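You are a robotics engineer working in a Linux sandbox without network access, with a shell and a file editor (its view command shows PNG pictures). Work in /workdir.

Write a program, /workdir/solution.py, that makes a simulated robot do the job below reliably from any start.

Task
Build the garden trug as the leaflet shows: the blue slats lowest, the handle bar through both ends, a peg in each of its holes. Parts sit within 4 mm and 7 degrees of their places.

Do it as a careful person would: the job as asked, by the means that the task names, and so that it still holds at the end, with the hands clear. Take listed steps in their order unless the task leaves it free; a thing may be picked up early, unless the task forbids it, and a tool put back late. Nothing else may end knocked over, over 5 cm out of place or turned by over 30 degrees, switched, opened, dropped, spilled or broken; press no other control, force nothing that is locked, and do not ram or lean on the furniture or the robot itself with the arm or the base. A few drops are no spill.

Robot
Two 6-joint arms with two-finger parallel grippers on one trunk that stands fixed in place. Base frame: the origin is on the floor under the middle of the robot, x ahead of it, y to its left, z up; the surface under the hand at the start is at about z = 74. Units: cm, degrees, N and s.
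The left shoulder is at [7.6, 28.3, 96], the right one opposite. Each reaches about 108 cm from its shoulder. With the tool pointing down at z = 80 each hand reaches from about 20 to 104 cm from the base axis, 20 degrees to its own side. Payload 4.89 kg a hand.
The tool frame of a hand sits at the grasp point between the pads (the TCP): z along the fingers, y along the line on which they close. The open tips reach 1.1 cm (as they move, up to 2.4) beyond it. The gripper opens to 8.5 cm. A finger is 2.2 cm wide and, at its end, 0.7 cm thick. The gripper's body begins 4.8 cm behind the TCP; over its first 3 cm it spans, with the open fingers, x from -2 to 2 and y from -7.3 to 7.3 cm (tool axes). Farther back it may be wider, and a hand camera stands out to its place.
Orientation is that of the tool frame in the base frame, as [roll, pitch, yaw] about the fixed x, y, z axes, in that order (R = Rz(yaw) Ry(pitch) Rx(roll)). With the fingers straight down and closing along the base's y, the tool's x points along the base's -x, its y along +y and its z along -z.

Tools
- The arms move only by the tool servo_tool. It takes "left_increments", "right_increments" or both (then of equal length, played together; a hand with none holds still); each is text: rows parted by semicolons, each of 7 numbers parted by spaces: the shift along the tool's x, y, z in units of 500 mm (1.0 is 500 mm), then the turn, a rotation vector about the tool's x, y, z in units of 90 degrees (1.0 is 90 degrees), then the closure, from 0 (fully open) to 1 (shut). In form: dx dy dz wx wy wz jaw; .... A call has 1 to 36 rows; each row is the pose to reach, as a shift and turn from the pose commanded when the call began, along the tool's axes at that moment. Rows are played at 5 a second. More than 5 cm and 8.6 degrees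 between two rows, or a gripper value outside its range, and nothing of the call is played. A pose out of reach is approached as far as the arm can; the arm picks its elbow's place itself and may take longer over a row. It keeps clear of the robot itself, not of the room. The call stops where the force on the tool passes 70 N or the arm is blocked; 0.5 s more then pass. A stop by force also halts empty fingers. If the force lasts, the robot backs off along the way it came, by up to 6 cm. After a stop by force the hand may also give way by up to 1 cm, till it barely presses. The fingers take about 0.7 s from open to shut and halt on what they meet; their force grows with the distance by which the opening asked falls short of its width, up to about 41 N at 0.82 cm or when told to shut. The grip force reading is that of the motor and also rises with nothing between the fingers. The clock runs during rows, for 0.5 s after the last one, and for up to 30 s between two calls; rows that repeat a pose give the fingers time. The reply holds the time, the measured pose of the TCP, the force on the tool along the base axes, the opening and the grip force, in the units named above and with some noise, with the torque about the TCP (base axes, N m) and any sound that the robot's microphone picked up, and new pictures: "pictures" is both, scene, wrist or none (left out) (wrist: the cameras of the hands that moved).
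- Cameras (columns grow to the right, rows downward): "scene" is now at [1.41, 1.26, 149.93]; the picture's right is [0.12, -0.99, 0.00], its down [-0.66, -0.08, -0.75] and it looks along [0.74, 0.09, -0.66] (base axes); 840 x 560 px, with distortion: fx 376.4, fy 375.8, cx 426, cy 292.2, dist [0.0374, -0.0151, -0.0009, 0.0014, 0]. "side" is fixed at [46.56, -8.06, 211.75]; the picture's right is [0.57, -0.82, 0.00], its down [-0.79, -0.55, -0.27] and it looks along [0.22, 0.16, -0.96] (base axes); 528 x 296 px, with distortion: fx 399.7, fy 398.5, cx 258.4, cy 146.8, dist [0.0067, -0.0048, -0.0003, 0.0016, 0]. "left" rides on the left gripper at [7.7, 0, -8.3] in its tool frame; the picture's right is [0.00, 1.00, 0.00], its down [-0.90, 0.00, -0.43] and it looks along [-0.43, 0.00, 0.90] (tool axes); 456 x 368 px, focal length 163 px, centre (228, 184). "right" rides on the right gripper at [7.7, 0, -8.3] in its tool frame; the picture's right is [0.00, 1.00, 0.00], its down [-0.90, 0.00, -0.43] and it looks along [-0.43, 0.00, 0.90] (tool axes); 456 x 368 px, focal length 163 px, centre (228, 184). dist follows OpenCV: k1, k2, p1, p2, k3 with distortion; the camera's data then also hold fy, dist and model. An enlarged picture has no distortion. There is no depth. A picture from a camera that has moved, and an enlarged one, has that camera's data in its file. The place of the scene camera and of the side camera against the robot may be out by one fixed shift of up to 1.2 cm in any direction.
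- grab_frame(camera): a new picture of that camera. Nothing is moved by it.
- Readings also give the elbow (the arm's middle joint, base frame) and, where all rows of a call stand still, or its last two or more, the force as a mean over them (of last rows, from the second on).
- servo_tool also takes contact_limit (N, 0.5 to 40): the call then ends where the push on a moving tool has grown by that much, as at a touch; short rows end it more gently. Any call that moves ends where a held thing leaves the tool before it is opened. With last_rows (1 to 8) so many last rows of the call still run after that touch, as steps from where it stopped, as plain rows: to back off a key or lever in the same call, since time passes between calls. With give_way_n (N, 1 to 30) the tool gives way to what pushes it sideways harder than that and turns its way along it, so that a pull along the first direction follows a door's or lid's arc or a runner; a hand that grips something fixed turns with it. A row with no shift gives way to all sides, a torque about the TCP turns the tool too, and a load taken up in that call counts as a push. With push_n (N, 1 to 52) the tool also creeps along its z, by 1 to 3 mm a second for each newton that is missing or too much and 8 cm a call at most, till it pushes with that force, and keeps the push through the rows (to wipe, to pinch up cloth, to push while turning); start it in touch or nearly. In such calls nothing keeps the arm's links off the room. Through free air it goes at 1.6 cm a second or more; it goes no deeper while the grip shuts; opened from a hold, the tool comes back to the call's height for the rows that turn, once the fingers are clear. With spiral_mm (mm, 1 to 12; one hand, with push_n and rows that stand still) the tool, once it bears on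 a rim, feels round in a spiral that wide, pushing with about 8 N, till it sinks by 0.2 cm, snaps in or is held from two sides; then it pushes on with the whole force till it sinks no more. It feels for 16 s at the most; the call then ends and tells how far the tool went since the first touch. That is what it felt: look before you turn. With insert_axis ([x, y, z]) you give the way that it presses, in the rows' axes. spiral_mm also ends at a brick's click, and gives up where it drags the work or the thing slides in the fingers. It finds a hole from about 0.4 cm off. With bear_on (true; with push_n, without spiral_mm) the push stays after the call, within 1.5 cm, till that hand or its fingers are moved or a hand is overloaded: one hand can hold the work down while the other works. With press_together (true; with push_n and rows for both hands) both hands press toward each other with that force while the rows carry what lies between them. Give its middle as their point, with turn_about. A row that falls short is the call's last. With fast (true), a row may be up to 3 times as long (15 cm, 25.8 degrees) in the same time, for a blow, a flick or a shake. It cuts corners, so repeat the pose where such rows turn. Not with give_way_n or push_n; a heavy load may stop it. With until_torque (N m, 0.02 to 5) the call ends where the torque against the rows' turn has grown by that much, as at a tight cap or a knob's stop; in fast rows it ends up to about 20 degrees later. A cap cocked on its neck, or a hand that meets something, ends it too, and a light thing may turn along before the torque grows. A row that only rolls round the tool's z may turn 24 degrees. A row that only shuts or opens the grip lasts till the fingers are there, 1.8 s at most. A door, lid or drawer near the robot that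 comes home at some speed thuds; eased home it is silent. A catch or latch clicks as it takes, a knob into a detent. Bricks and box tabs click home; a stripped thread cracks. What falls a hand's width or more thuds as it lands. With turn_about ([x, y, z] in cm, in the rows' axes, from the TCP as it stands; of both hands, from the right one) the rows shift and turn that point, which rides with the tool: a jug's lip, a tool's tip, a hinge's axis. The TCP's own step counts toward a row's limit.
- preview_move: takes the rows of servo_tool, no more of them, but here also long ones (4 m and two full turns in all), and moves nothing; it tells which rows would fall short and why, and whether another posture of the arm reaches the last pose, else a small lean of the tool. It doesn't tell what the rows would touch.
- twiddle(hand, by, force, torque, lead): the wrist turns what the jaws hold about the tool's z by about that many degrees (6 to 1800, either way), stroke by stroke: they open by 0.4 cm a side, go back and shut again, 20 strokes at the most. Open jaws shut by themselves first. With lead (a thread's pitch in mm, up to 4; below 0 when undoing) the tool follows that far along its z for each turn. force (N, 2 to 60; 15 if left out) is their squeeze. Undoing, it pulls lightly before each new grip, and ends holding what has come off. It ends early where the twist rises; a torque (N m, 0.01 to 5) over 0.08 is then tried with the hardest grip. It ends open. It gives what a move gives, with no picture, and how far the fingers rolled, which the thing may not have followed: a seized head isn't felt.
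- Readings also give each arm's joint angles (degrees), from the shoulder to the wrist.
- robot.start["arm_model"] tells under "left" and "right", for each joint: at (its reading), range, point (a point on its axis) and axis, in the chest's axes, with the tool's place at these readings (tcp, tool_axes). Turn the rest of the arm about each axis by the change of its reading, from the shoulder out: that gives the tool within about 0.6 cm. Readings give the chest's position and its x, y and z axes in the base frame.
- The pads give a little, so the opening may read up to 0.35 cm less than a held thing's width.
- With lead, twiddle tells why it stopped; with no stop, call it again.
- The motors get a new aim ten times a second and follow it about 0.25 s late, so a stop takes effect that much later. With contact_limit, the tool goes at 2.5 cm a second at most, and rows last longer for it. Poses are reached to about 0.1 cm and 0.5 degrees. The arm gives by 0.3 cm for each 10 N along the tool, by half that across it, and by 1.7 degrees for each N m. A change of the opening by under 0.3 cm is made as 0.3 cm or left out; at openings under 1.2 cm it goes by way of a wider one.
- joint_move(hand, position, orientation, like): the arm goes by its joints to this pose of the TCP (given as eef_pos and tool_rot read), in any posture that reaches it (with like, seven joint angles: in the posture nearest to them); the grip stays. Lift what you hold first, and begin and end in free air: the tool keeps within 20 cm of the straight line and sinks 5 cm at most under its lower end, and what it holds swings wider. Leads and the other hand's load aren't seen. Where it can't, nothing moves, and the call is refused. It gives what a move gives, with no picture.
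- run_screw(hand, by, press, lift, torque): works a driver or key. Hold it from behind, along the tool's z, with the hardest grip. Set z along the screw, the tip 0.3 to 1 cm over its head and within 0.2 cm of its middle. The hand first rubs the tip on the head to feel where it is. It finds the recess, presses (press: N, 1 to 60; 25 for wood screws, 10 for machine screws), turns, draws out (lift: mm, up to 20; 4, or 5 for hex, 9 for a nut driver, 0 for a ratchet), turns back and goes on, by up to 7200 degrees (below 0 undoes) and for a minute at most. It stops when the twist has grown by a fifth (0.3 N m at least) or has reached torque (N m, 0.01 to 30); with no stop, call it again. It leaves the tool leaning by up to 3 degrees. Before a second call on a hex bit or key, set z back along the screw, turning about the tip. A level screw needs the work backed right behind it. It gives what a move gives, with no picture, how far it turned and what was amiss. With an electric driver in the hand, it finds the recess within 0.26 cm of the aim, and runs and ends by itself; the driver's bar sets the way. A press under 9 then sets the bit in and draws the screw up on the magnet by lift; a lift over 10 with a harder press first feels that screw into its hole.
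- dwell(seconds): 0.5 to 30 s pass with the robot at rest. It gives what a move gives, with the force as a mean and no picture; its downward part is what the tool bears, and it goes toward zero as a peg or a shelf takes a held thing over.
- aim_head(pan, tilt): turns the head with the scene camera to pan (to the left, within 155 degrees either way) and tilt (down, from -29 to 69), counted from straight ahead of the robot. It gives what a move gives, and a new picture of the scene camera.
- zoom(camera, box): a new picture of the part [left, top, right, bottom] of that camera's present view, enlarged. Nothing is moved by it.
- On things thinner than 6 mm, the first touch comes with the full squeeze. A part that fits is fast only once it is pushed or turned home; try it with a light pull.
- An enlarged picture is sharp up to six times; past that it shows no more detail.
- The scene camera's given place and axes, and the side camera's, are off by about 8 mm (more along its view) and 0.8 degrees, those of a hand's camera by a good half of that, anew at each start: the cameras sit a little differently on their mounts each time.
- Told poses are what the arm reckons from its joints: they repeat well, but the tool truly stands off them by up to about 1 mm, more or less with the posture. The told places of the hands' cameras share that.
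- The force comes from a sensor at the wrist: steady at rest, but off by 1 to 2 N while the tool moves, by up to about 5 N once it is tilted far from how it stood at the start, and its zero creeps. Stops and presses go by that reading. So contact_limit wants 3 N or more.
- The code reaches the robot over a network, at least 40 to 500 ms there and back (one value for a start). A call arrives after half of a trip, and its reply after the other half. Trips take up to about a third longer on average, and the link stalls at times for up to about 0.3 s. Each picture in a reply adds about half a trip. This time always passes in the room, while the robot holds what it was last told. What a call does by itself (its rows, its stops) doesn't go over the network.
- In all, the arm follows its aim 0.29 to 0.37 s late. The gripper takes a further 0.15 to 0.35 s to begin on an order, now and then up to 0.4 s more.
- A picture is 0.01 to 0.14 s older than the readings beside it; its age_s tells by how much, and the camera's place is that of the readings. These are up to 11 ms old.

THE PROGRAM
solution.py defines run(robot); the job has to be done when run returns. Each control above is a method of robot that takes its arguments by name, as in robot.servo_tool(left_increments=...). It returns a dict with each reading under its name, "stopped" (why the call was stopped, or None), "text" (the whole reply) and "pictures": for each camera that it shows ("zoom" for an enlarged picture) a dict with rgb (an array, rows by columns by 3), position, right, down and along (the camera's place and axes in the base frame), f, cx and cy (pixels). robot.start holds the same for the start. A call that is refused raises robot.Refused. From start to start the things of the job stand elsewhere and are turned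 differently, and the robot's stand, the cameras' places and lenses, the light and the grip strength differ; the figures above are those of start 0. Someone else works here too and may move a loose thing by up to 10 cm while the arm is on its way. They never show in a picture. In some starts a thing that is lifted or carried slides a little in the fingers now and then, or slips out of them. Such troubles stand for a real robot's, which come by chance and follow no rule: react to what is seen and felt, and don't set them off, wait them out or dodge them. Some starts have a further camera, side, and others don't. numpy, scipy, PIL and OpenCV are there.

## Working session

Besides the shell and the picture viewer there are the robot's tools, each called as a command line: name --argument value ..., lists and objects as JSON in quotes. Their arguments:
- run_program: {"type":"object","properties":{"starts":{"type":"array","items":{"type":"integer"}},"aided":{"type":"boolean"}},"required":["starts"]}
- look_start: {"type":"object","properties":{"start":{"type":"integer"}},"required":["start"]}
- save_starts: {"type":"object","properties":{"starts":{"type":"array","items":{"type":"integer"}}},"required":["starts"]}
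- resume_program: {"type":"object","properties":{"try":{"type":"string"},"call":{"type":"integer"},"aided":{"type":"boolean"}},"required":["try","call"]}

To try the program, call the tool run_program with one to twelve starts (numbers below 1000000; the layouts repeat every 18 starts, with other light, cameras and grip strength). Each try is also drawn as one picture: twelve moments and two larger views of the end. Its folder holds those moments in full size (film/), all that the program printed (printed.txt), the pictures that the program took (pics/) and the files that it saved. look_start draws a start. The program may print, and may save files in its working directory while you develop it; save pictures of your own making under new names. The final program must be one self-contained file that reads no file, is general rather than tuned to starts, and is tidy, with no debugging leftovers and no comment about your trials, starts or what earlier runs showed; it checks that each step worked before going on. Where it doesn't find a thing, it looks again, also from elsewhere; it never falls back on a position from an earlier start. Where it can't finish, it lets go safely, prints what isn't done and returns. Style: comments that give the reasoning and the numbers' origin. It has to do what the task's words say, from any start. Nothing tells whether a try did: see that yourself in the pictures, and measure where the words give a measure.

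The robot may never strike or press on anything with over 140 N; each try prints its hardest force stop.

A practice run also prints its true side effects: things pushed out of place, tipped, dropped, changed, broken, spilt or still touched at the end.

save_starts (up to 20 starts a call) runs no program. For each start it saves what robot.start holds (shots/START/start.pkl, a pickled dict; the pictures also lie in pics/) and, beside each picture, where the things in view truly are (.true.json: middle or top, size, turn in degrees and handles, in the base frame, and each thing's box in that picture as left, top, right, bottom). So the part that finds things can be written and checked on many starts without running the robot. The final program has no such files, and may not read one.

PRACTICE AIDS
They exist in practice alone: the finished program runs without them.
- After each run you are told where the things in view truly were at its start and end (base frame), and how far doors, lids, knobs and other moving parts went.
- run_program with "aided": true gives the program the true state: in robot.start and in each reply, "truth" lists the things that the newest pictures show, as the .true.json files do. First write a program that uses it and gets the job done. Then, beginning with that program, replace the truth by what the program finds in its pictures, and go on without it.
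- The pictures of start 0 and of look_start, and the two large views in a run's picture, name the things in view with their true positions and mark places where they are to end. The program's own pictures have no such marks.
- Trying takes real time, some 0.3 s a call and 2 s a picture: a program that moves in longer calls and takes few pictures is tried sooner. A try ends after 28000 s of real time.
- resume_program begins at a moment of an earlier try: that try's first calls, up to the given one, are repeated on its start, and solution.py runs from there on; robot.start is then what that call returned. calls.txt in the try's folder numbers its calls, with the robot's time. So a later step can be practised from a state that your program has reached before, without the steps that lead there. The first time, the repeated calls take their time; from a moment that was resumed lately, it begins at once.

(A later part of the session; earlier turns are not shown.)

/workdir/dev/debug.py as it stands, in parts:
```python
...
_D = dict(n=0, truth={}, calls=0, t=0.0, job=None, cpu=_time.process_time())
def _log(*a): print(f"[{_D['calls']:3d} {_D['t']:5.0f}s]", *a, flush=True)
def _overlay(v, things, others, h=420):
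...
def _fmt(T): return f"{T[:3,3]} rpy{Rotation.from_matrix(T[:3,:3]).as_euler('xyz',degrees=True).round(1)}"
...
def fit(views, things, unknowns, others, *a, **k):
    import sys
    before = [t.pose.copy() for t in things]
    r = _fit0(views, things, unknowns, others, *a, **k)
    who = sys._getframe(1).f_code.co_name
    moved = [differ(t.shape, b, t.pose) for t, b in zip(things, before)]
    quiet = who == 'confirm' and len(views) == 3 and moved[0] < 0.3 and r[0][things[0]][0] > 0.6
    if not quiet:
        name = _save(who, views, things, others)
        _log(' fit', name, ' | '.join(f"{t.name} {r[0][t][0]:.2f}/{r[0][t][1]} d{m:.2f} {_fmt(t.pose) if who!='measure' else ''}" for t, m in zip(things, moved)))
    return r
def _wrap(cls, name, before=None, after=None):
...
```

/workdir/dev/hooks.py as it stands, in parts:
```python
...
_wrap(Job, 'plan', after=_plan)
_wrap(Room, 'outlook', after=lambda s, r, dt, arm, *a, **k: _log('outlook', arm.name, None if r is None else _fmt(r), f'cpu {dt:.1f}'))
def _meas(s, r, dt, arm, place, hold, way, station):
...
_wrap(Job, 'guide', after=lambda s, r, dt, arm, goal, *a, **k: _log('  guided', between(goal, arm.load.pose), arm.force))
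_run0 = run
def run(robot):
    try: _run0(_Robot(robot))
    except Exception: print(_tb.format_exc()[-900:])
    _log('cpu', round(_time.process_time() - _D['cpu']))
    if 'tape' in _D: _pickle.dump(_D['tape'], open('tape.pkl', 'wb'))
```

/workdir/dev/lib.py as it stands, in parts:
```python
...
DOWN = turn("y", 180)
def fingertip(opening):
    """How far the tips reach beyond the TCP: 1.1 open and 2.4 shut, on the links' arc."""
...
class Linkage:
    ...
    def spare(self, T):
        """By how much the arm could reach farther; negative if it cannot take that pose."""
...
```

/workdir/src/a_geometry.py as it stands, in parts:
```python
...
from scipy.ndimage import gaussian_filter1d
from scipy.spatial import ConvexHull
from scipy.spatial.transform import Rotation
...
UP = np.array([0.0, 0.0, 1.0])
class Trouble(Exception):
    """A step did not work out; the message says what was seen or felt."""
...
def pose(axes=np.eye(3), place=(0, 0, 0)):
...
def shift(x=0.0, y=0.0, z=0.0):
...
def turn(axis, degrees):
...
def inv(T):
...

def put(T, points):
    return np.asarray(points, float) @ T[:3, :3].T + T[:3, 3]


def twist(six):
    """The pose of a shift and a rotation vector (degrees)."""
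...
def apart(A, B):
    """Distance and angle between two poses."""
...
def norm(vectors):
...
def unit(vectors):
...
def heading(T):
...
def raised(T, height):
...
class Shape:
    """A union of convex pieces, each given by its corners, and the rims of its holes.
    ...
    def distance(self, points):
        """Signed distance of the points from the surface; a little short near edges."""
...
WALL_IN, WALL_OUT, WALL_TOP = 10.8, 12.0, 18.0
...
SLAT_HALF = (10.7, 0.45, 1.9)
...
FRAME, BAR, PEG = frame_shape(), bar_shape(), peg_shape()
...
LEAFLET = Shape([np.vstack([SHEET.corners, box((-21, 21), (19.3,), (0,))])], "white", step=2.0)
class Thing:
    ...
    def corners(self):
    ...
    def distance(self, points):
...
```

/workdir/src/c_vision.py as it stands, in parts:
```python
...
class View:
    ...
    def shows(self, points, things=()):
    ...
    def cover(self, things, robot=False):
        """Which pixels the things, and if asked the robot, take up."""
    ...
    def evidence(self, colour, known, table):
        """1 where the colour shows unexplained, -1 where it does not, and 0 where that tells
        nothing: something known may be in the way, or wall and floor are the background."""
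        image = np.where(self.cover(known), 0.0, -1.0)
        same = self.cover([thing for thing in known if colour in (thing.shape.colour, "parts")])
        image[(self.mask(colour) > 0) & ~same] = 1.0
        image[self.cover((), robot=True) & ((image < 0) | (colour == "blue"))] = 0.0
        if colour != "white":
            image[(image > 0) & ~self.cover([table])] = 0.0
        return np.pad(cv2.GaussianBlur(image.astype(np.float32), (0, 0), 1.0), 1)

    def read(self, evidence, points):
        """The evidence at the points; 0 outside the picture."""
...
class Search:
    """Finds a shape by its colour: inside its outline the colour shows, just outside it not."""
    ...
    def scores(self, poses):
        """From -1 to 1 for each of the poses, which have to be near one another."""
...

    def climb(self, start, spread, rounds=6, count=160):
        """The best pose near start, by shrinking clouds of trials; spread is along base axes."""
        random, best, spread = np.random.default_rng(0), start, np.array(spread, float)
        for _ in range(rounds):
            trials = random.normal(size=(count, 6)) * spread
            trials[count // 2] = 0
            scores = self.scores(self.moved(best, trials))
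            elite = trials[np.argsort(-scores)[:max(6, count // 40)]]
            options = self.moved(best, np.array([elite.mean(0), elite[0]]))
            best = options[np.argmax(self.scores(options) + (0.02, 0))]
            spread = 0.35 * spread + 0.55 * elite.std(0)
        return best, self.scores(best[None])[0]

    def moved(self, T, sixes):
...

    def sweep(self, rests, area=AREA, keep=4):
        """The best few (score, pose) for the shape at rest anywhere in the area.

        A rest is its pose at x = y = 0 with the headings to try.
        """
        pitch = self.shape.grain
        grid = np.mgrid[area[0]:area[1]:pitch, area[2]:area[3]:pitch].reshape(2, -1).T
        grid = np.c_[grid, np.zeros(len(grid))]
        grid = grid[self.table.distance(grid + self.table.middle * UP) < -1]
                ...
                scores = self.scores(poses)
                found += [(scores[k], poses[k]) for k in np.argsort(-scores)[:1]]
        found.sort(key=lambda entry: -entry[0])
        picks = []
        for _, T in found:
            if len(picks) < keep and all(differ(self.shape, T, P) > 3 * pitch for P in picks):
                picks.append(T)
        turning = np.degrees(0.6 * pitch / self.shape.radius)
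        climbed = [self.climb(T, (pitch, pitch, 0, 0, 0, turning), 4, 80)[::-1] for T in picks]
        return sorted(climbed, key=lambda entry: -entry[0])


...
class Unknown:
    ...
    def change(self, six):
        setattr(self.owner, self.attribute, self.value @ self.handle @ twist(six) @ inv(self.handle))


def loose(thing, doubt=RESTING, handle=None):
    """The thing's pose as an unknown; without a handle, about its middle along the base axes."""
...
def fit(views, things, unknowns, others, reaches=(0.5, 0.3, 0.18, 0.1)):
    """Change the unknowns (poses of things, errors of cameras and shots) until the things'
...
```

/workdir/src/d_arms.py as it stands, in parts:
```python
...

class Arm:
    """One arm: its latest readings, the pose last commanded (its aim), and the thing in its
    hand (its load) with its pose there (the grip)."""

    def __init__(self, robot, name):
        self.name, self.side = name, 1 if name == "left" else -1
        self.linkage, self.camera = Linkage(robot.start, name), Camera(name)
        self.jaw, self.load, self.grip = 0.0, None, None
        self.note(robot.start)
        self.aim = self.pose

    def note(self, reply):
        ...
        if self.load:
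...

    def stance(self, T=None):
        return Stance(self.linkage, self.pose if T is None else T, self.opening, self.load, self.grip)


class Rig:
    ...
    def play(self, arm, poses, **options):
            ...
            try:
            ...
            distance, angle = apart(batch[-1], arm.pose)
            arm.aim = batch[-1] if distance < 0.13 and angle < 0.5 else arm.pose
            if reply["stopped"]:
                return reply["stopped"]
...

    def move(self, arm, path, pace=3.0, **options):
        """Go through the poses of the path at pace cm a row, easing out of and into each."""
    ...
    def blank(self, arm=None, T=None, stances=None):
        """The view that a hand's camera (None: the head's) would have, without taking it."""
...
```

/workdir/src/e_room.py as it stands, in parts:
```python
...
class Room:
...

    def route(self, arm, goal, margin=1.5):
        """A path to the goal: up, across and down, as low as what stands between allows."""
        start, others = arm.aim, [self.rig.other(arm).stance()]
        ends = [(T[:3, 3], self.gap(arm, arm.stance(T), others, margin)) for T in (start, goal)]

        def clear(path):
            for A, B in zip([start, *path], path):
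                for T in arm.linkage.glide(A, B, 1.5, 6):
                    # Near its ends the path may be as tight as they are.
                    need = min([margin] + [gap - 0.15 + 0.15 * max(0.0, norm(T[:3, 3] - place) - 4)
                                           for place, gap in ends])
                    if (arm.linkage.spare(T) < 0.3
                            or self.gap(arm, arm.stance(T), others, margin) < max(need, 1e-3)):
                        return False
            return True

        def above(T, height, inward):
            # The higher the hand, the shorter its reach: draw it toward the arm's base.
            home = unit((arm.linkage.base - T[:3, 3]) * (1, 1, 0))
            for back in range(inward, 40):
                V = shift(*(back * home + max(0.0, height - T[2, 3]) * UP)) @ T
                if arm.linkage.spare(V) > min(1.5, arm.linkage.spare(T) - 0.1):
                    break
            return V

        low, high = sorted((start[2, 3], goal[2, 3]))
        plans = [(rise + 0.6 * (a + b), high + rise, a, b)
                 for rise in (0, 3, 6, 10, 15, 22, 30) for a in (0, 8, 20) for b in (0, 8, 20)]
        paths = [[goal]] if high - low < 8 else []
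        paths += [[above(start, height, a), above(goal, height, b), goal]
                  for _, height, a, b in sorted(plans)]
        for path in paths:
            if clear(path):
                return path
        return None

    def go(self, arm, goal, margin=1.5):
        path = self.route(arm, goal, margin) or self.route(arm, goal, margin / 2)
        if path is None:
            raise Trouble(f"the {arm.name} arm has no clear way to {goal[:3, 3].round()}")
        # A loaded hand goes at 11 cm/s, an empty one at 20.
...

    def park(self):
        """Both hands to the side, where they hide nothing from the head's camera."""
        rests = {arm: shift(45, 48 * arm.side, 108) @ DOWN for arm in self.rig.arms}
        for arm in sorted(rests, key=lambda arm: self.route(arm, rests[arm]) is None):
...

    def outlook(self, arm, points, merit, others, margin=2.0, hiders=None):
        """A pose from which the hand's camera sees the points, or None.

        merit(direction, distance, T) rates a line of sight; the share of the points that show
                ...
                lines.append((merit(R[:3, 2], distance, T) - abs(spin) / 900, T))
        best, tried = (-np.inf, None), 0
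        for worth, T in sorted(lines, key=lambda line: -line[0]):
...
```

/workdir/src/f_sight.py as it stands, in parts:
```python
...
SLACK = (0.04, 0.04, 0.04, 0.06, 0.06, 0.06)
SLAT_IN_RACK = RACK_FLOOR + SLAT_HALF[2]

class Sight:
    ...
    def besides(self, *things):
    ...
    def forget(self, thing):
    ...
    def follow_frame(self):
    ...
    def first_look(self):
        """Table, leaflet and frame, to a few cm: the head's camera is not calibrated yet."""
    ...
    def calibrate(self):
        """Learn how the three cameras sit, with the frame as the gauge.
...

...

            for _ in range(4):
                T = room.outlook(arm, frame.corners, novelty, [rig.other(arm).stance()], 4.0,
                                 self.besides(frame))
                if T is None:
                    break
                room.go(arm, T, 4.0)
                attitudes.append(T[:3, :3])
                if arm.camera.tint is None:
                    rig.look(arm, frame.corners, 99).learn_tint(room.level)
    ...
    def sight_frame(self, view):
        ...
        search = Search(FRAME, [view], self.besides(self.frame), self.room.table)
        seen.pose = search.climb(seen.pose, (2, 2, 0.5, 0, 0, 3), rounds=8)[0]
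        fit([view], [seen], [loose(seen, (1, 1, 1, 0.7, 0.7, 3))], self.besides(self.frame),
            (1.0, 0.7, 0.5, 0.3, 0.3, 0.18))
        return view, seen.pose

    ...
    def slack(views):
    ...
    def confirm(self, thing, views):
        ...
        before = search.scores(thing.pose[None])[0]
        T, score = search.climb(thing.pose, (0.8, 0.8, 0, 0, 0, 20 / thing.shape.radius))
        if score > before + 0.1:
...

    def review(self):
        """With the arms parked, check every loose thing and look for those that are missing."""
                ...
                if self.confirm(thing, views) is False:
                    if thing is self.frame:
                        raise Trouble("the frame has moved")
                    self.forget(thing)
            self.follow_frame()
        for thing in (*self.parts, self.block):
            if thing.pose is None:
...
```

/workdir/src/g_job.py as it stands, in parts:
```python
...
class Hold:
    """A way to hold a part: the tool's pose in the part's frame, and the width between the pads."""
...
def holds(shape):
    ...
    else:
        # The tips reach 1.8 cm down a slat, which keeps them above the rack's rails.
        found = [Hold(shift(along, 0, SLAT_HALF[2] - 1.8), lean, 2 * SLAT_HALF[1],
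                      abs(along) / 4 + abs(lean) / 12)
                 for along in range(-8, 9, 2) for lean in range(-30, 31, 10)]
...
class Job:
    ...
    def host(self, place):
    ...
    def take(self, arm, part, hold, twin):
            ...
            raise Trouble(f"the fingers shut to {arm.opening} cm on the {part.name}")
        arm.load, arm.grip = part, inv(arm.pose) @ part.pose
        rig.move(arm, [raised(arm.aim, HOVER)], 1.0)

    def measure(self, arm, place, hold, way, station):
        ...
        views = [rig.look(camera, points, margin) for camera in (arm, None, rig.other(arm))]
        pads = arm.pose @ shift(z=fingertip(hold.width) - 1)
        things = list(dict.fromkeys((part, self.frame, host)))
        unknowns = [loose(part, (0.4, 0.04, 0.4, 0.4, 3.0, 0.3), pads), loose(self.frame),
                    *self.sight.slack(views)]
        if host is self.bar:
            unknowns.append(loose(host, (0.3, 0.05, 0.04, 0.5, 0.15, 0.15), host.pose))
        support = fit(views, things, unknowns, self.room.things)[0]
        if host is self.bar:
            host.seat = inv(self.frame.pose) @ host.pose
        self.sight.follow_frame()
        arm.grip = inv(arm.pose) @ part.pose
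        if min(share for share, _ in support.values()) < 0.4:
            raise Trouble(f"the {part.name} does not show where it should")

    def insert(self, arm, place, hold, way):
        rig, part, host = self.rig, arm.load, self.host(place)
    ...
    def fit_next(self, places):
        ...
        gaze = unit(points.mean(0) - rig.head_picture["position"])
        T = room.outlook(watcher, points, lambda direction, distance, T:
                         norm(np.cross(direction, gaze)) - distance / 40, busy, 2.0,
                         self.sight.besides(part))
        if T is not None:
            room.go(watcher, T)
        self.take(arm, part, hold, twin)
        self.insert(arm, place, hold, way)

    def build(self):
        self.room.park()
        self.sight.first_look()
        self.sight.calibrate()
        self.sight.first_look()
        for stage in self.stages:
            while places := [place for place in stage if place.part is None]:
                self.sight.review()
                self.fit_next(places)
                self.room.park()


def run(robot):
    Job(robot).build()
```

View /workdir/tmp/a.jpg

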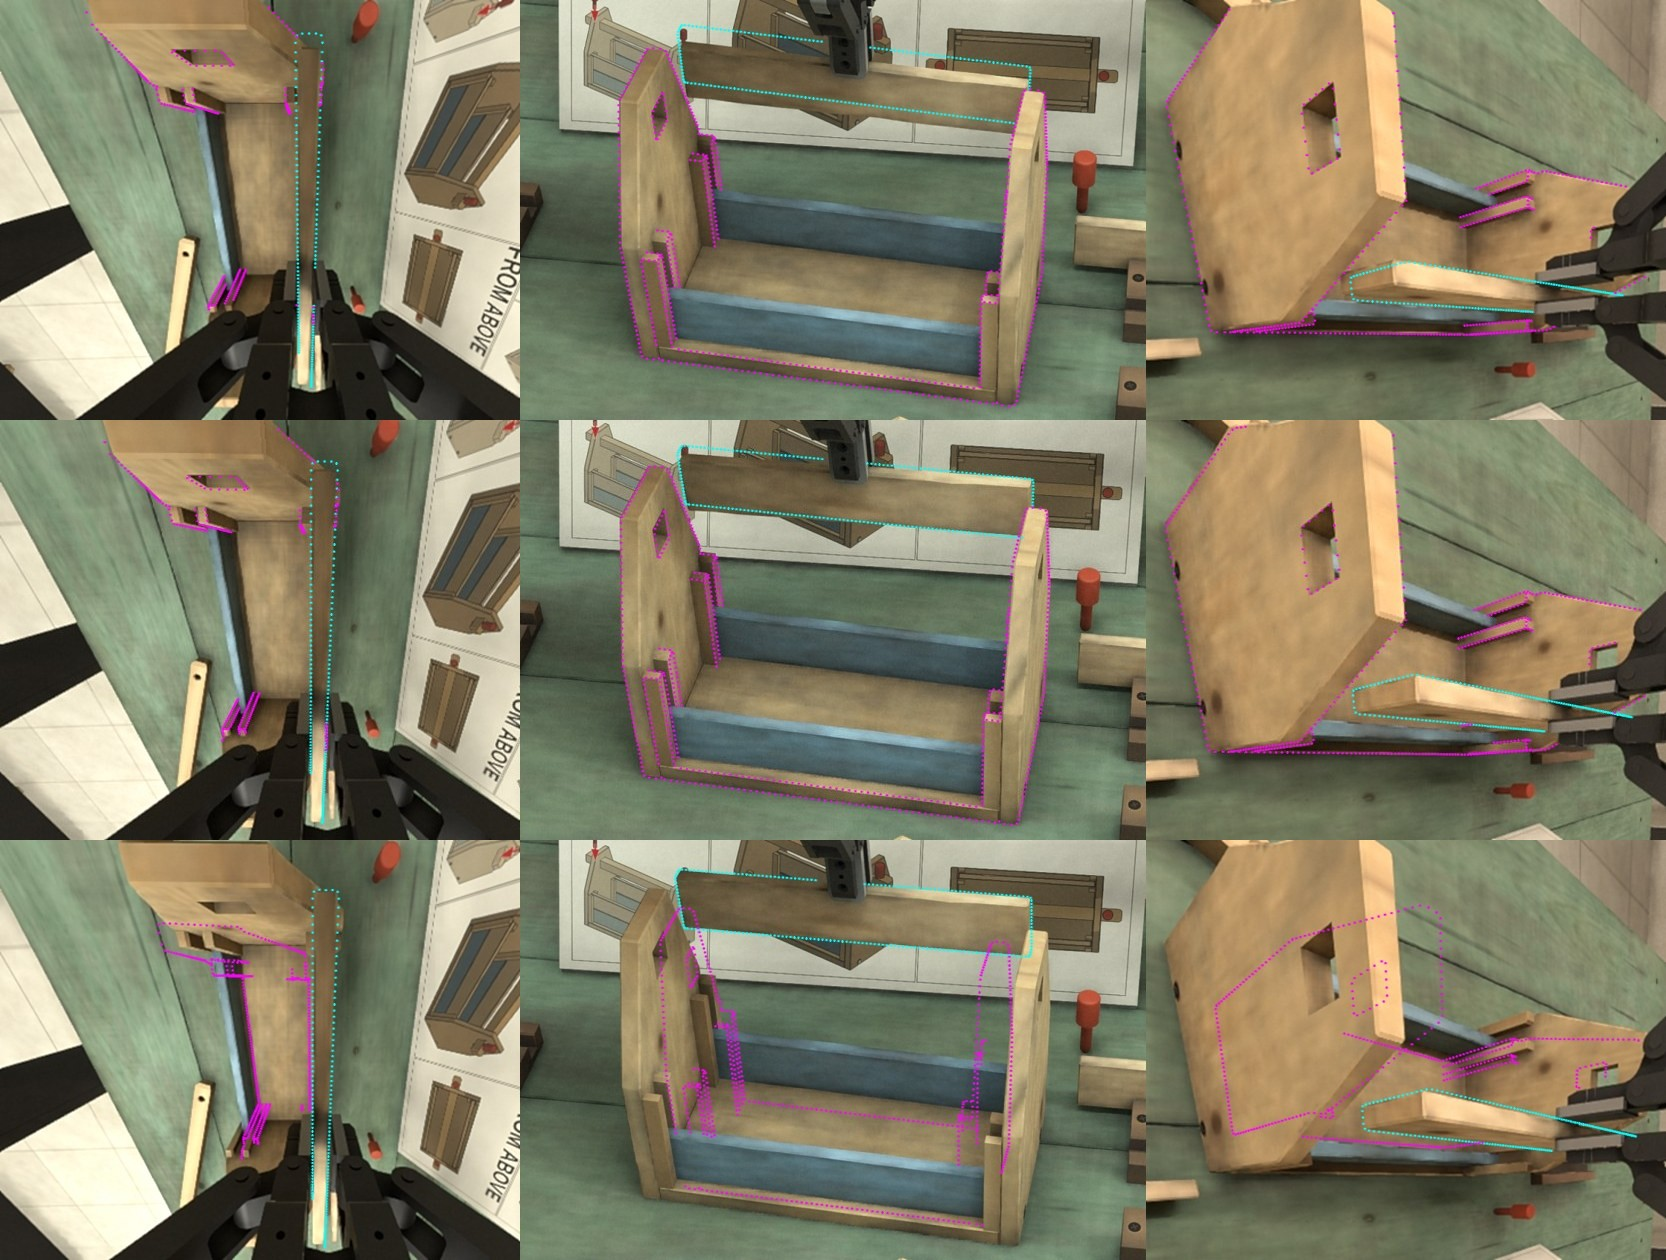

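```bash
cd /workdir && python - <<'EOF'
p='src/a_geometry.py'; s=open(p).read()
s=s.replace('''def put(T, points):''','''def rigid(T):
    """The pose rid of the rounding errors that long chains of products blow up."""
    return pose(Rotation.from_matrix(T[:3, :3]).as_matrix(), T[:3, 3])


def put(T, points):''')
s=s.replace("from scipy.spatial import ConvexHull","from scipy.sparse.csgraph import dijkstra\nfrom scipy.spatial import ConvexHull")
open(p,'w').write(s)

p='src/c_vision.py'; s=open(p).read()
s=s.replace('''        setattr(self.owner, self.attribute, self.value @ self.handle @ twist(six) @ inv(self.handle))''','''        moved = self.value @ self.handle @ twist(six) @ inv(self.handle)
        setattr(self.owner, self.attribute, rigid(moved))''')
s=s.replace('''        image = np.where(self.cover(known), 0.0, -1.0)
''','''        # The leaflet stands behind everything else.
        image = np.where(self.cover([t for t in known if t.shape is not LEAFLET]), 0.0, -1.0)
''')
old=s[s.index('    def climb('):s.index('    def sweep(')]
new='''    def climb(self, start, spread, handle=None, rounds=6, count=160):
        """The best (score, pose) near start, by shrinking clouds of trials. The spread counts
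        about the handle: if none is given, about the shape's middle along the base axes."""
        if handle is None:
            handle = shift(*put(start, self.shape.middle))
        random, spread = np.random.default_rng(0), np.array(spread, float)

        def poses(sixes):
            moves = np.tile(np.eye(4), (len(sixes), 1, 1))
            moves[:, :3, :3] = Rotation.from_rotvec(sixes[:, 3:], degrees=True).as_matrix()
            moves[:, :3, 3] = sixes[:, :3]
            return handle @ moves @ inv(handle) @ start

        best = np.zeros(6)
        for _ in range(rounds):
            trials = best + random.normal(size=(count, 6)) * spread
            trials[count // 2] = best
            elite = trials[np.argsort(-self.scores(poses(trials)))[:max(6, count // 40)]]
            options = np.array([elite.mean(0), elite[0]])
            best = options[np.argmax(self.scores(poses(options)) + (0.02, 0))]
            spread = 0.35 * spread + 0.55 * elite.std(0)
        return self.scores(poses(best[None]))[0], poses(best[None])[0]

'''
s=s.replace(old,new)
s=s.replace("self.climb(T, (pitch, pitch, 0, 0, 0, turning), 4, 80)[::-1]","self.climb(T, (pitch, pitch, 0, 0, 0, turning), None, 4, 80)")
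open(p,'w').write(s)

p='src/d_arms.py'; s=open(p).read()
s=s.replace('''            arm.aim = batch[-1] if distance < 0.13 and angle < 0.5 else arm.pose
''','''            arm.aim = rigid(batch[-1]) if distance < 0.13 and angle < 0.5 else arm.pose
            for each in self.arms:
                if each.load and each.opening < each.width - 0.5:
                    load, each.load = each.load, None
                    raise Dropped(load)
''')
s=s.replace("self.jaw, self.load, self.grip = 0.0, None, None","self.jaw, self.load, self.grip, self.width = 0.0, None, None, None")
s=s.replace('''class Arm:''','''class Dropped(Trouble):
    """The fingers have shut on nothing where they held a thing."""

    def __init__(self, thing):
        super().__init__(f"the {thing.name} slipped out of the fingers")
        self.thing = thing


class Arm:''')
s=s.replace('''    def stance(self, T=None):''','''    def hold(self, thing):
        """Count the thing as held, where it is now believed to be."""
        self.load, self.grip, self.width = thing, rigid(inv(self.pose) @ thing.pose), self.opening

    def stance(self, T=None):''')
open(p,'w').write(s)

p='src/e_room.py'; s=open(p).read()
old=s[s.index('    def route(self'):s.index('    def park(self')]
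new='''    def route(self, arm, goal, margin=1.5):
        """The cheapest clear path to the goal over a net of stops, or None.

        Stops and legs are tested only when the cheapest path so far uses them.
        """
        start, others = arm.aim, [self.rig.other(arm).stance()]
        ends = [(T[:3, 3], self.gap(arm, arm.stance(T), others, margin)) for T in (start, goal)]

        def clear(T):
            # Near its ends the path may be as tight as they are.
            need = min([margin] + [gap - 0.15 + 0.15 * max(0.0, norm(T[:3, 3] - place) - 4)
                                   for place, gap in ends])
            return (arm.linkage.spare(T) > 0.3
                    and self.gap(arm, arm.stance(T), others, margin) >= need - 1e-6)

        stops = [start, goal, *self.stops(arm, start, goal)]
        costs, passed = self.leg_costs(arm, np.array(stops)), {0, 1}
        for _ in range(200 if ends[1][1] > 0 else 0):
            before = dijkstra(costs, indices=0, return_predecessors=True)[1]
            if before[1] < 0:
                break
            path = [1]
            while path[0]:
                path.insert(0, before[path[0]])
            for item in (*path, *zip(path, path[1:])):
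                if item in passed:
                    continue
                if isinstance(item, tuple):
                    poses = arm.linkage.glide(stops[item[0]], stops[item[1]], 1.5, 5)
                    barred = item
                else:
                    poses, barred = [stops[item]], (slice(None), item)
                if not all(clear(T) for T in poses[2::3] + poses[0::3] + poses[1::3]):
                    costs[barred] = 0
                    break
                passed.add(item)
            else:
                return [stops[k] for k in path[1:]]
        return None

    def stops(self, arm, start, goal):
        """Poses to pass through: over, between and beside the ends, and nearer to the arm's
        base, because the higher the hand, the shorter its reach."""
        glide = arm.linkage.glide(start, goal, 5, 5)
        halfway, low = glide[len(glide) // 2], min(start[2, 3], goal[2, 3])
        heights = {round(z, 1) for z in (start[2, 3], goal[2, 3], *(low + np.arange(4, 33, 7)))}
        for T, attitudes in ((start, (start, halfway)), (halfway, (start, halfway, goal)),
                             (goal, (halfway, goal))):
            home = unit((arm.linkage.base - T[:3, 3])[:2])
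            asides = [back * home for back in (0, 4, 11, 22)]
            if arm.load:
                asides += [(10, 0), (-10, 0), (0, 10), (0, -10)]
            for aside, z, attitude in itertools.product(asides, sorted(heights), attitudes):
                stop = pose(attitude[:3, :3], (*(T[:2, 3] + aside), z))
                if arm.linkage.spare(stop) > 0.5:
                    yield stop

    def leg_costs(self, arm, stops):
        """What each leg between two stops costs (0: not to be used).

        An empty hand keeps above the frame's height, where nothing that someone moves can get
        in its way. A load is carried low and over the table, so that it has not far to fall,
        and not across the open trug, out of which a small part could not be fetched.
        """
        places = stops[:, :3, 3]
        cosines = (np.einsum("aij,bij->ab", stops[:, :3, :3], stops[:, :3, :3]) - 1) / 2
        lengths = norm(places[:, None] - places) + 6 * np.arccos(np.clip(cosines, -1, 1))
        weights = np.ones_like(lengths)
        if arm.load:
            places = (stops @ arm.grip)[:, :3, 3]
        for share in (0.1, 0.3, 0.5, 0.7, 0.9) if self.table else ():
            points = (places[:, None] * (1 - share) + places * share).reshape(-1, 3)
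            height = points[:, 2] - self.level
            if arm.load:
                extra = height / 10 + 8 * (self.table.distance(points - (height + 1.5)[:, None] * UP) > -1)
                for frame in (thing for thing in self.things if thing.shape is FRAME):
                    extra += 4 * (abs(put(inv(frame.pose), points)[:, :2]) < (11, 6)).all(1)
            else:
                extra = 2.0 * (height < WALL_TOP + 4)
            weights += extra.reshape(lengths.shape) / 5
        return lengths * weights + 5

    def go(self, arm, goal, margin=1.5):
        """Take the hand to the goal; an idle arm that is in the way is sent aside."""
        other = self.rig.other(arm)
        path = self.route(arm, goal, margin)
        if path is None and not other.load and apart(other.pose, other.rest)[0] > 1:
            self.travel(other, self.route(other, other.rest))
            path = self.route(arm, goal, margin)
        self.travel(arm, path or self.route(arm, goal, 0.5))

    def travel(self, arm, path):
        if path is None:
            raise Trouble(f"the {arm.name} arm has no clear way")
        # A loaded hand goes at 11 cm/s, an empty one at 20.
        stopped = self.rig.move(arm, path, pace=2.2 if arm.load else 4.0)
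        if stopped or apart(arm.pose, path[-1])[0] > 1:
            raise Trouble(f"the {arm.name} arm did not get through: {stopped}")

'''
s=s.replace(old,new)
old=s[s.index('        rests = {arm: shift'):s.index('    def outlook(')]
s=s.replace(old,'''        for arm in self.rig.arms:
            if apart(arm.pose, arm.rest)[0] > 1:
                self.go(arm, arm.rest)

''')
old=s[s.index('        best, tried = (-np.inf, None), 0'):]
s=s.replace(old,'''        rated = []
        for worth, T in sorted(lines, key=lambda line: -line[0]):
            if len(rated) > 60 or len(rated) > 5 and worth < max(rated, key=lambda r: r[0])[0]:
                break
            if arm.linkage.spare(T) < 2:
                continue
            stance = arm.stance(T)
            if (min(solid.corners[:, 2].min() for solid in stance.hand) > self.level + WALL_TOP + 1
                    and self.gap(arm, stance, others, margin) >= margin - 1e-6):
                shown = self.rig.blank(arm, T, others[:1]).shows(points, hiders)
                rated.append((worth - 3 * (1 - shown.mean()), T))
        for _, T in sorted(rated, key=lambda line: -line[0])[:3]:
            if path := self.route(arm, T, margin):
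                self.travel(arm, path)
                return True
        return False
''')
s=s.replace('''    def outlook(self, arm, points, merit, others, margin=2.0, hiders=None):
        """A pose from which the hand's camera sees the points, or None.
''','''    def outlook(self, arm, points, hiders, merit, others, margin=2.0):
        """Take the hand to where its camera sees the points past the hiders, if it can.
''')
open(p,'w').write(s)

p='src/d_arms.py'; s=open(p).read()
s=s.replace('''        self.name, self.side = name, 1 if name == "left" else -1
''','''        # At rest the hand hides nothing of the table from the head's camera.
        self.name, self.rest = name, shift(45, 48 if name == "left" else -48, 108) @ DOWN
''')
open(p,'w').write(s)

p='src/f_sight.py'; s=open(p).read()
s=s.replace('''                T = room.outlook(arm, frame.corners, novelty, [rig.other(arm).stance()], 4.0,
                                 self.besides(frame))
                if T is None:
                    break
                room.go(arm, T, 4.0)
                attitudes.append(T[:3, :3])
''','''                if not room.outlook(arm, frame.corners, self.besides(frame), novelty,
                                    [rig.other(arm).stance()], 3.0):
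                    break
                attitudes.append(arm.pose[:3, :3])
''')
s=s.replace('''search.climb(seen.pose, (2, 2, 0.5, 0, 0, 3), rounds=8)[0]
        fit([view], [seen], [loose(seen, (1, 1, 1, 0.7, 0.7, 3))], self.besides(self.frame),
            (1.0, 0.7, 0.5, 0.3, 0.3, 0.18))
''','''search.climb(seen.pose, (2, 2, 0.5, 0, 0, 3), rounds=8)[1]
        support = fit([view], [seen], [loose(seen, (1, 1, 1, 0.7, 0.7, 3))],
                      self.besides(self.frame), (1.0, 0.7, 0.5, 0.3, 0.3, 0.18))[0]
        if support[seen][0] < 0.55:
            raise Trouble("the frame is not where it was")
''')
s=s.replace("T, score = search.climb(","score, T = search.climb(")
s=s.replace('''                    if thing is self.frame:
                        raise Trouble("the frame has moved")
                    self.forget(thing)
''','''                    if thing is self.frame:
                        self.find_frame(views)
                    else:
                        self.forget(thing)
''')
s=s.replace('''    def review(self):''','''    def find_frame(self, views):
        """Find the frame again, with the parts that are in it, after it has been moved."""
        frame, inside = self.frame, [part for part in self.parts if part.seat is not None]
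        whole = Shape(FRAME.pieces + [put(part.seat, piece) for part in inside
                                      for piece in part.shape.pieces], "parts", grain=1.2)
        (x, y), yaw = frame.pose[:2, 3], round(heading(frame.pose))
        search = Search(whole, views, self.besides(frame, *inside), self.room.table)
        found = search.sweep([(shift(z=self.room.level), range(yaw - 40, yaw + 41, 5))],
                             (x - 16, x + 16, y - 16, y + 16))
        if found:
            frame.pose = found[0][1]
            self.follow_frame()
        if not found or fit(views, [frame], [loose(frame)], self.room.things)[0][frame][0] < 0.5:
            raise Trouble("the frame is not to be seen")
        self.follow_frame()

    def review(self):''')
open(p,'w').write(s)

p='src/g_job.py'; s=open(p).read()
s=s.replace('''        # The tips reach 1.8 cm down a slat, which keeps them above the rack's rails.
        found = [Hold(shift(along, 0, SLAT_HALF[2] - 1.8), lean, 2 * SLAT_HALF[1],
                      abs(along) / 4 + abs(lean) / 12)''','''        # The tips' lower corner reaches 2.3 cm down a slat: 3 mm short of the rack's rails.
        found = [Hold(shift(along, 0, SLAT_HALF[2] - 2.3 + 1.1 * np.sin(np.radians(abs(lean)))),
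                      lean, 2 * SLAT_HALF[1], abs(along) / 4 + abs(lean) / 12)''')
s=s.replace("        arm.load, arm.grip = part, inv(arm.pose) @ part.pose\n","        arm.hold(part)\n")
old=s[s.index('        pads = arm.pose @'):s.index('    def insert(')]
s=s.replace(old,'''        pads = arm.pose @ shift(z=fingertip(hold.width) - 1)
        things = list(dict.fromkeys((part, self.frame, host)))
        self.sight.find_in_hand(part, pads, views)
        unknowns = [loose(part, HELD, pads), loose(self.frame), *self.sight.slack(views)]
        if host is self.bar:
            unknowns.append(loose(host, (0.3, 0.05, 0.04, 0.5, 0.15, 0.15), host.pose))
        support = fit(views, things, unknowns, self.room.things)[0]
        if host is self.bar:
            host.seat = inv(self.frame.pose) @ host.pose
        self.sight.follow_frame()
        arm.hold(part)
        if min(share for share, _ in support.values()) < 0.4:
            raise Trouble(f"the {part.name} does not show where it should")

''')
s=s.replace('''        T = room.outlook(watcher, points, lambda direction, distance, T:
                         norm(np.cross(direction, gaze)) - distance / 40, busy, 2.0,
                         self.sight.besides(part))
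        if T is not None:
            room.go(watcher, T)
''','''        room.outlook(watcher, points, self.sight.besides(part), lambda direction, distance, T:
                     norm(np.cross(direction, gaze)) - distance / 40, busy)
''')
old=s[s.index('    def build(self):'):s.index('def run(robot)')]
s=s.replace(old,'''    def build(self):
        ready, troubles = False, 0
        while troubles < 4:
            try:
                self.room.park()
                if not ready:
                    self.sight.first_look()
                    self.sight.calibrate()
                    self.sight.first_look()
                    ready = True
                self.sight.review()
                places = next(filter(None, ([place for place in stage if place.part is None]
                                            for stage in self.stages)), None)
                if not places:
                    return
                self.fit_next(places)
            except Trouble as trouble:
                print(trouble)
                troubles += 1
                if isinstance(trouble, Dropped):
                    self.sight.forget(trouble.thing)
                if any(arm.load for arm in self.rig.arms):
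                    return


''')
open(p,'w').write(s)

p='src/f_sight.py'; s=open(p).read()
s=s.replace('''SLAT_IN_RACK =''','''# How far a held part may be off, in the tool's axes: flat pads let it slide and turn only in
# their plane.
HELD = (0.4, 0.04, 0.4, 0.4, 3.0, 0.3)
SLAT_IN_RACK =''')
s=s.replace('''    def find_frame(self, views):''','''    def best_fit(self, thing, starts, views, doubt, handle=None, enough=0.85):
        """Fit the thing from one start after another, until one fits well; keep the best."""
        best = (-1.0, None)
        for start in starts:
            thing.pose = start
            share = fit(views, [thing], [loose(thing, doubt, handle)], self.room.things,
                        (0.5, 0.4, 0.3, 0.18, 0.1))[0][thing][0]
            best = max(best, (share, thing.pose), key=lambda entry: entry[0])
            if share > enough:
                break
        thing.pose = best[1]
        return best[0]

    def find_in_hand(self, part, pads, views):
        """Find a held part, which may have slid down or swung between the pads."""
        believed = part.pose

        def starts():
            yield believed
            search = Search(part.shape, views, self.besides(part), self.room.table)
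            for swing in (3, 15):
                yield search.climb(raised(believed, -0.5), (0.4, 0, 0.8, 0, swing, 0), pads, 7, 400)[1]
            for drop, swing in itertools.product((0.6, 1.2, 1.8, 0), (0, -4, 4)):
                yield raised(pads @ turn("y", swing) @ inv(pads) @ believed, -drop)

        return self.best_fit(part, starts(), views, HELD, pads)

    def find_frame(self, views):''')
open(p,'w').write(s)

p='dev/hooks.py'; s=open(p).read()
s=s.replace("None if r is None else _fmt(r)","r, _fmt(arm.pose)")
s=s.replace("_run0 = run","""_wrap(Room, 'route', after=lambda s, r, dt, arm, goal, *a, **k: (dt > 1.5 or r is None or arm.load) and _log('  route', arm.name, None if r is None else [T[:3, 3].round().tolist() for T in r], f'cpu {dt:.1f}'))
_wrap(Sight, 'best_fit', after=lambda s, r, dt, thing, *a, **k: dt > 0.8 and _log('  best_fit', thing.name, round(r, 2), f'cpu {dt:.1f}'))
_print = print
def print(*a, **k): _print(*a, **k) if a and str(a[0]).startswith('[') else _log('>>>', *a)
_run0 = run""")
open(p,'w').write(s)
p='dev/debug.py'; s=open(p).read()
s=s.replace("    if not quiet:","    if not quiet and who != 'best_fit':")
open(p,'w').write(s)
EOF
cat > dev/only_bar.py <<'EOF'
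def _skip(s, r, dt, robot): s.stages = s.stages[2:]
_wrap(Job, '__init__', after=_skip)
EOF
cat > dev/show.sh <<'EOF'
#!/bin/bash
# show.sh RUN [grep -v pattern]
grep -v -E "${2:-sight_frame|_seek|outlook|find_leaflet|guided}" /workdir/runs/$1/printed.txt | cut -c1-${3:-200}
EOF
chmod +x dev/show.sh
python - <<'EOF'
p='/workdir/dev/debug.py'; s=open(p).read()
s=s.replace('''def _log(*a): print(f"[{_D['calls']:3d} {_D['t']:5.0f}s]", *a, flush=True)''','''import builtins as _b
_LOG = open('log.txt', 'w')
def _log(*a):
    _b.print(f"[{_D['calls']:3d} {_D['t']:5.0f}s]", *a, flush=True, file=_LOG)
    if a[0] == '>>>' or _os.getcwd().startswith('/workdir/tmp'): _b.print(f"[{_D['calls']:3d}]", *a)''')
open(p,'w').write(s)
p='/workdir/dev/hooks.py'; s=open(p).read()
s=s.replace("""_print = print
def print(*a, **k): _print(*a, **k) if a and str(a[0]).startswith('[') else _log('>>>', *a)""","def print(*a, **k): _log('>>>', *a)")
s=s.replace("print(_tb.format_exc()[-900:])","print(_tb.format_exc()[-700:])")
open(p,'w').write(s)
EOF
sed -i 's/printed.txt/log.txt/' dev/show.sh
dev/build.sh dev/debug.py dev/hooks.py dev/only_bar.py; cd tmp && python -c "
import sys; sys.path.insert(0,'..'); import solution"
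```

```text
(no output)
```

run_program --starts '[0,2,4,5,6,7]'

```text
start 0: the program ran to its end; ended at 361 s after 141 calls; force stops 0; side effects: none; picture: runs/009_start0/film.png
truly, at the start (base frame, cm): trug frame middle [80.7, 17.1, 83.0], turned -92.0 degrees; side slat middle [79.6, 47.5, 76.5], turned -90.0 degrees; side slat middle [79.6, -7.5, 76.5], turned -90.0 degrees; side slat middle [84.4, 47.5, 76.5], turned -90.0 degrees; side slat middle [84.4, -7.5, 76.5], turned -90.0 degrees; handle bar middle [70.3, 17.7, 75.0], turned -90.0 degrees; locking peg middle [87.6, -3.5, 76.5], turned -131.0 degrees; locking peg middle [90.6, 8.0, 76.5], turned 162.0 degrees
truly, at the end (base frame, cm): trug frame middle [80.7, 17.1, 83.0], turned -92.0 degrees; side slat middle [79.6, 47.5, 76.5], turned -90.0 degrees; side slat middle [79.6, -7.5, 76.5], turned -90.0 degrees; side slat middle [84.4, 47.5, 76.5], turned -90.0 degrees; side slat middle [84.4, -7.5, 76.5], turned -90.0 degrees; handle bar middle [80.6, 17.1, 88.9], turned 88.0 degrees; locking peg middle [81.1, 30.1, 89.6], turned 133.0 degrees; locking peg middle [80.2, 4.2, 89.6], turned -19.0 degrees
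[ 17] >>> the frame is not where it was

start 2: the program ran to its end; ended at 328 s after 139 calls; force stops 0; side effects: none; picture: runs/009_start2/film.png
truly, at the start (base frame, cm): trug frame middle [72.5, 21.5, 83.0], turned -92.0 degrees; side slat middle [69.6, 47.5, 76.5], turned -90.0 degrees; side slat middle [69.6, -7.5, 76.5], turned -90.0 degrees; side slat middle [74.4, 47.5, 76.5], turned -90.0 degrees; side slat middle [74.4, -7.5, 76.5], turned -90.0 degrees; handle bar middle [58.9, 19.3, 75.0], turned -102.0 degrees; locking peg middle [63.3, 41.6, 76.5], turned 113.0 degrees; locking peg middle [85.4, -4.5, 76.5], turned 110.0 degrees; leaflet middle [94.6, 27.8, 87.3], turned -83.0 degrees
truly, at the end (base frame, cm): trug frame middle [72.6, 21.5, 83.0], turned -92.0 degrees; side slat middle [69.6, 47.5, 76.5], turned -90.0 degrees; side slat middle [69.6, -7.5, 76.5], turned -90.0 degrees; side slat middle [74.4, 47.5, 76.5], turned -90.0 degrees; side slat middle [74.4, -7.5, 76.5], turned -90.0 degrees; handle bar middle [72.5, 21.6, 88.9], turned -92.0 degrees; locking peg middle [72.9, 34.6, 89.6], turned -171.0 degrees; locking peg middle [72.0, 8.7, 89.6], turned -174.0 degrees
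[ 25] >>> the cameras do not agree on where the frame stands

start 4: the program ran to its end; ended at 235 s after 90 calls; force stops 0; side effects: none; picture: runs/009_start4/film.png
truly, at the start (base frame, cm): trug frame middle [73.1, 17.5, 83.0], turned -93.0 degrees; side slat middle [74.6, 47.5, 76.5], turned -90.0 degrees; side slat middle [74.6, -7.5, 76.5], turned -90.0 degrees; side slat middle [79.4, 47.5, 76.5], turned -90.0 degrees; side slat middle [79.4, -7.5, 76.5], turned -90.0 degrees; handle bar middle [56.6, -0.9, 75.0], turned 68.0 degrees; locking peg middle [83.6, 33.2, 76.5], turned 52.0 degrees; locking peg middle [85.1, 3.0, 76.5], turned 136.0 degrees
truly, at the end (base frame, cm): trug frame middle [73.1, 17.5, 83.0], turned -93.0 degrees; side slat middle [74.6, 47.5, 76.5], turned -90.0 degrees; side slat middle [74.6, -7.5, 76.5], turned -90.0 degrees; side slat middle [79.4, 47.5, 76.5], turned -90.0 degrees; side slat middle [79.4, -7.5, 76.5], turned -90.0 degrees; handle bar middle [73.1, 17.5, 88.9], turned -93.0 degrees; locking peg middle [83.6, 33.2, 76.5], turned 52.0 degrees; locking peg middle [84.8, 22.2, 74.8], turned 174.0 degrees
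[ 80] >>> the peg slipped out of the fingers
[ 84] >>> no part
[ 87] >>> no part
[ 90] >>> no part

start 5: the program ran to its end; ended at 407 s after 140 calls; force stops 0; side effects: none; picture: runs/009_start5/film.png
truly, at the start (base frame, cm): trug frame middle [78.7, 16.1, 83.0], turned -87.0 degrees; side slat middle [74.6, 42.5, 76.5], turned -90.0 degrees; side slat middle [74.6, -12.5, 76.5], turned -90.0 degrees; side slat middle [79.4, 42.5, 76.5], turned -90.0 degrees; side slat middle [79.4, -12.5, 76.5], turned -90.0 degrees; handle bar middle [54.9, 21.4, 75.0], turned 88.0 degrees; locking peg middle [83.0, -4.7, 76.5], turned 93.0 degrees; locking peg middle [64.2, 8.3, 76.5], turned -134.0 degrees
truly, at the end (base frame, cm): trug frame middle [78.7, 16.1, 83.0], turned -87.0 degrees; side slat middle [74.6, 42.5, 76.5], turned -90.0 degrees; side slat middle [74.6, -12.5, 76.5], turned -90.0 degrees; side slat middle [79.4, 42.5, 76.5], turned -90.0 degrees; side slat middle [79.4, -12.5, 76.5], turned -90.0 degrees; handle bar middle [78.7, 16.0, 88.9], turned -86.0 degrees; locking peg middle [77.9, 28.9, 89.6], turned 20.0 degrees; locking peg middle [79.4, 3.1, 89.6], turned 157.0 degrees
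[ 80] >>> the peg slipped out of the fingers

start 6: the program ran to its end; ended at 322 s after 119 calls; force stops 0; side effects: none; picture: runs/009_start6/film.png
truly, at the start (base frame, cm): trug frame middle [79.1, 22.0, 83.0], turned -90.0 degrees; side slat middle [79.6, 47.5, 76.5], turned -90.0 degrees; side slat middle [79.6, -7.5, 76.5], turned -90.0 degrees; side slat middle [84.4, 47.5, 76.5], turned -90.0 degrees; side slat middle [84.4, -7.5, 76.5], turned -90.0 degrees; handle bar middle [66.3, 24.9, 75.0], turned -102.0 degrees; locking peg middle [91.5, -6.9, 76.5], turned -28.0 degrees; locking peg middle [89.6, 5.6, 76.5], turned 142.0 degrees
truly, at the end (base frame, cm): trug frame middle [79.1, 22.0, 83.0], turned -90.0 degrees; side slat middle [79.6, 47.5, 76.5], turned -90.0 degrees; side slat middle [79.6, -7.5, 76.5], turned -90.0 degrees; side slat middle [84.4, 47.5, 76.5], turned -90.0 degrees; side slat middle [84.4, -7.5, 76.5], turned -90.0 degrees; handle bar middle [79.1, 22.0, 88.9], turned -89.0 degrees; locking peg middle [79.2, 9.1, 89.6], turned 47.0 degrees; locking peg middle [79.0, 35.0, 89.6], turned 13.0 degrees

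start 7: the program ran to its end; ended at 323 s after 117 calls; force stops 0; side effects: none; picture: runs/009_start7/film.png
truly, at the start (base frame, cm): trug frame middle [74.0, 12.6, 83.0], turned -93.0 degrees; side slat middle [74.6, 37.5, 76.5], turned -90.0 degrees; side slat middle [74.6, -17.5, 76.5], turned -90.0 degrees; side slat middle [79.4, 37.5, 76.5], turned -90.0 degrees; side slat middle [79.4, -17.5, 76.5], turned -90.0 degrees; handle bar middle [60.8, 19.8, 75.0], turned -104.0 degrees; locking peg middle [83.1, 1.3, 76.5], turned 67.0 degrees; locking peg middle [60.7, -2.2, 76.5], turned -81.0 degrees
truly, at the end (base frame, cm): trug frame middle [73.9, 12.6, 83.0], turned -93.0 degrees; side slat middle [74.6, 37.5, 76.5], turned -90.0 degrees; side slat middle [74.6, -17.5, 76.5], turned -90.0 degrees; side slat middle [79.4, 37.5, 76.5], turned -90.0 degrees; side slat middle [79.4, -17.5, 76.5], turned -90.0 degrees; handle bar middle [73.9, 12.7, 88.9], turned -93.0 degrees; locking peg middle [83.1, 1.3, 76.5], turned 67.0 degrees; locking peg middle [74.6, 25.6, 89.6], turned 37.0 degrees
[ 35] >>> the bar is not where it was
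[ 45] >>> the bar is not where it was
[114] >>> no part
[117] >>> no part
```

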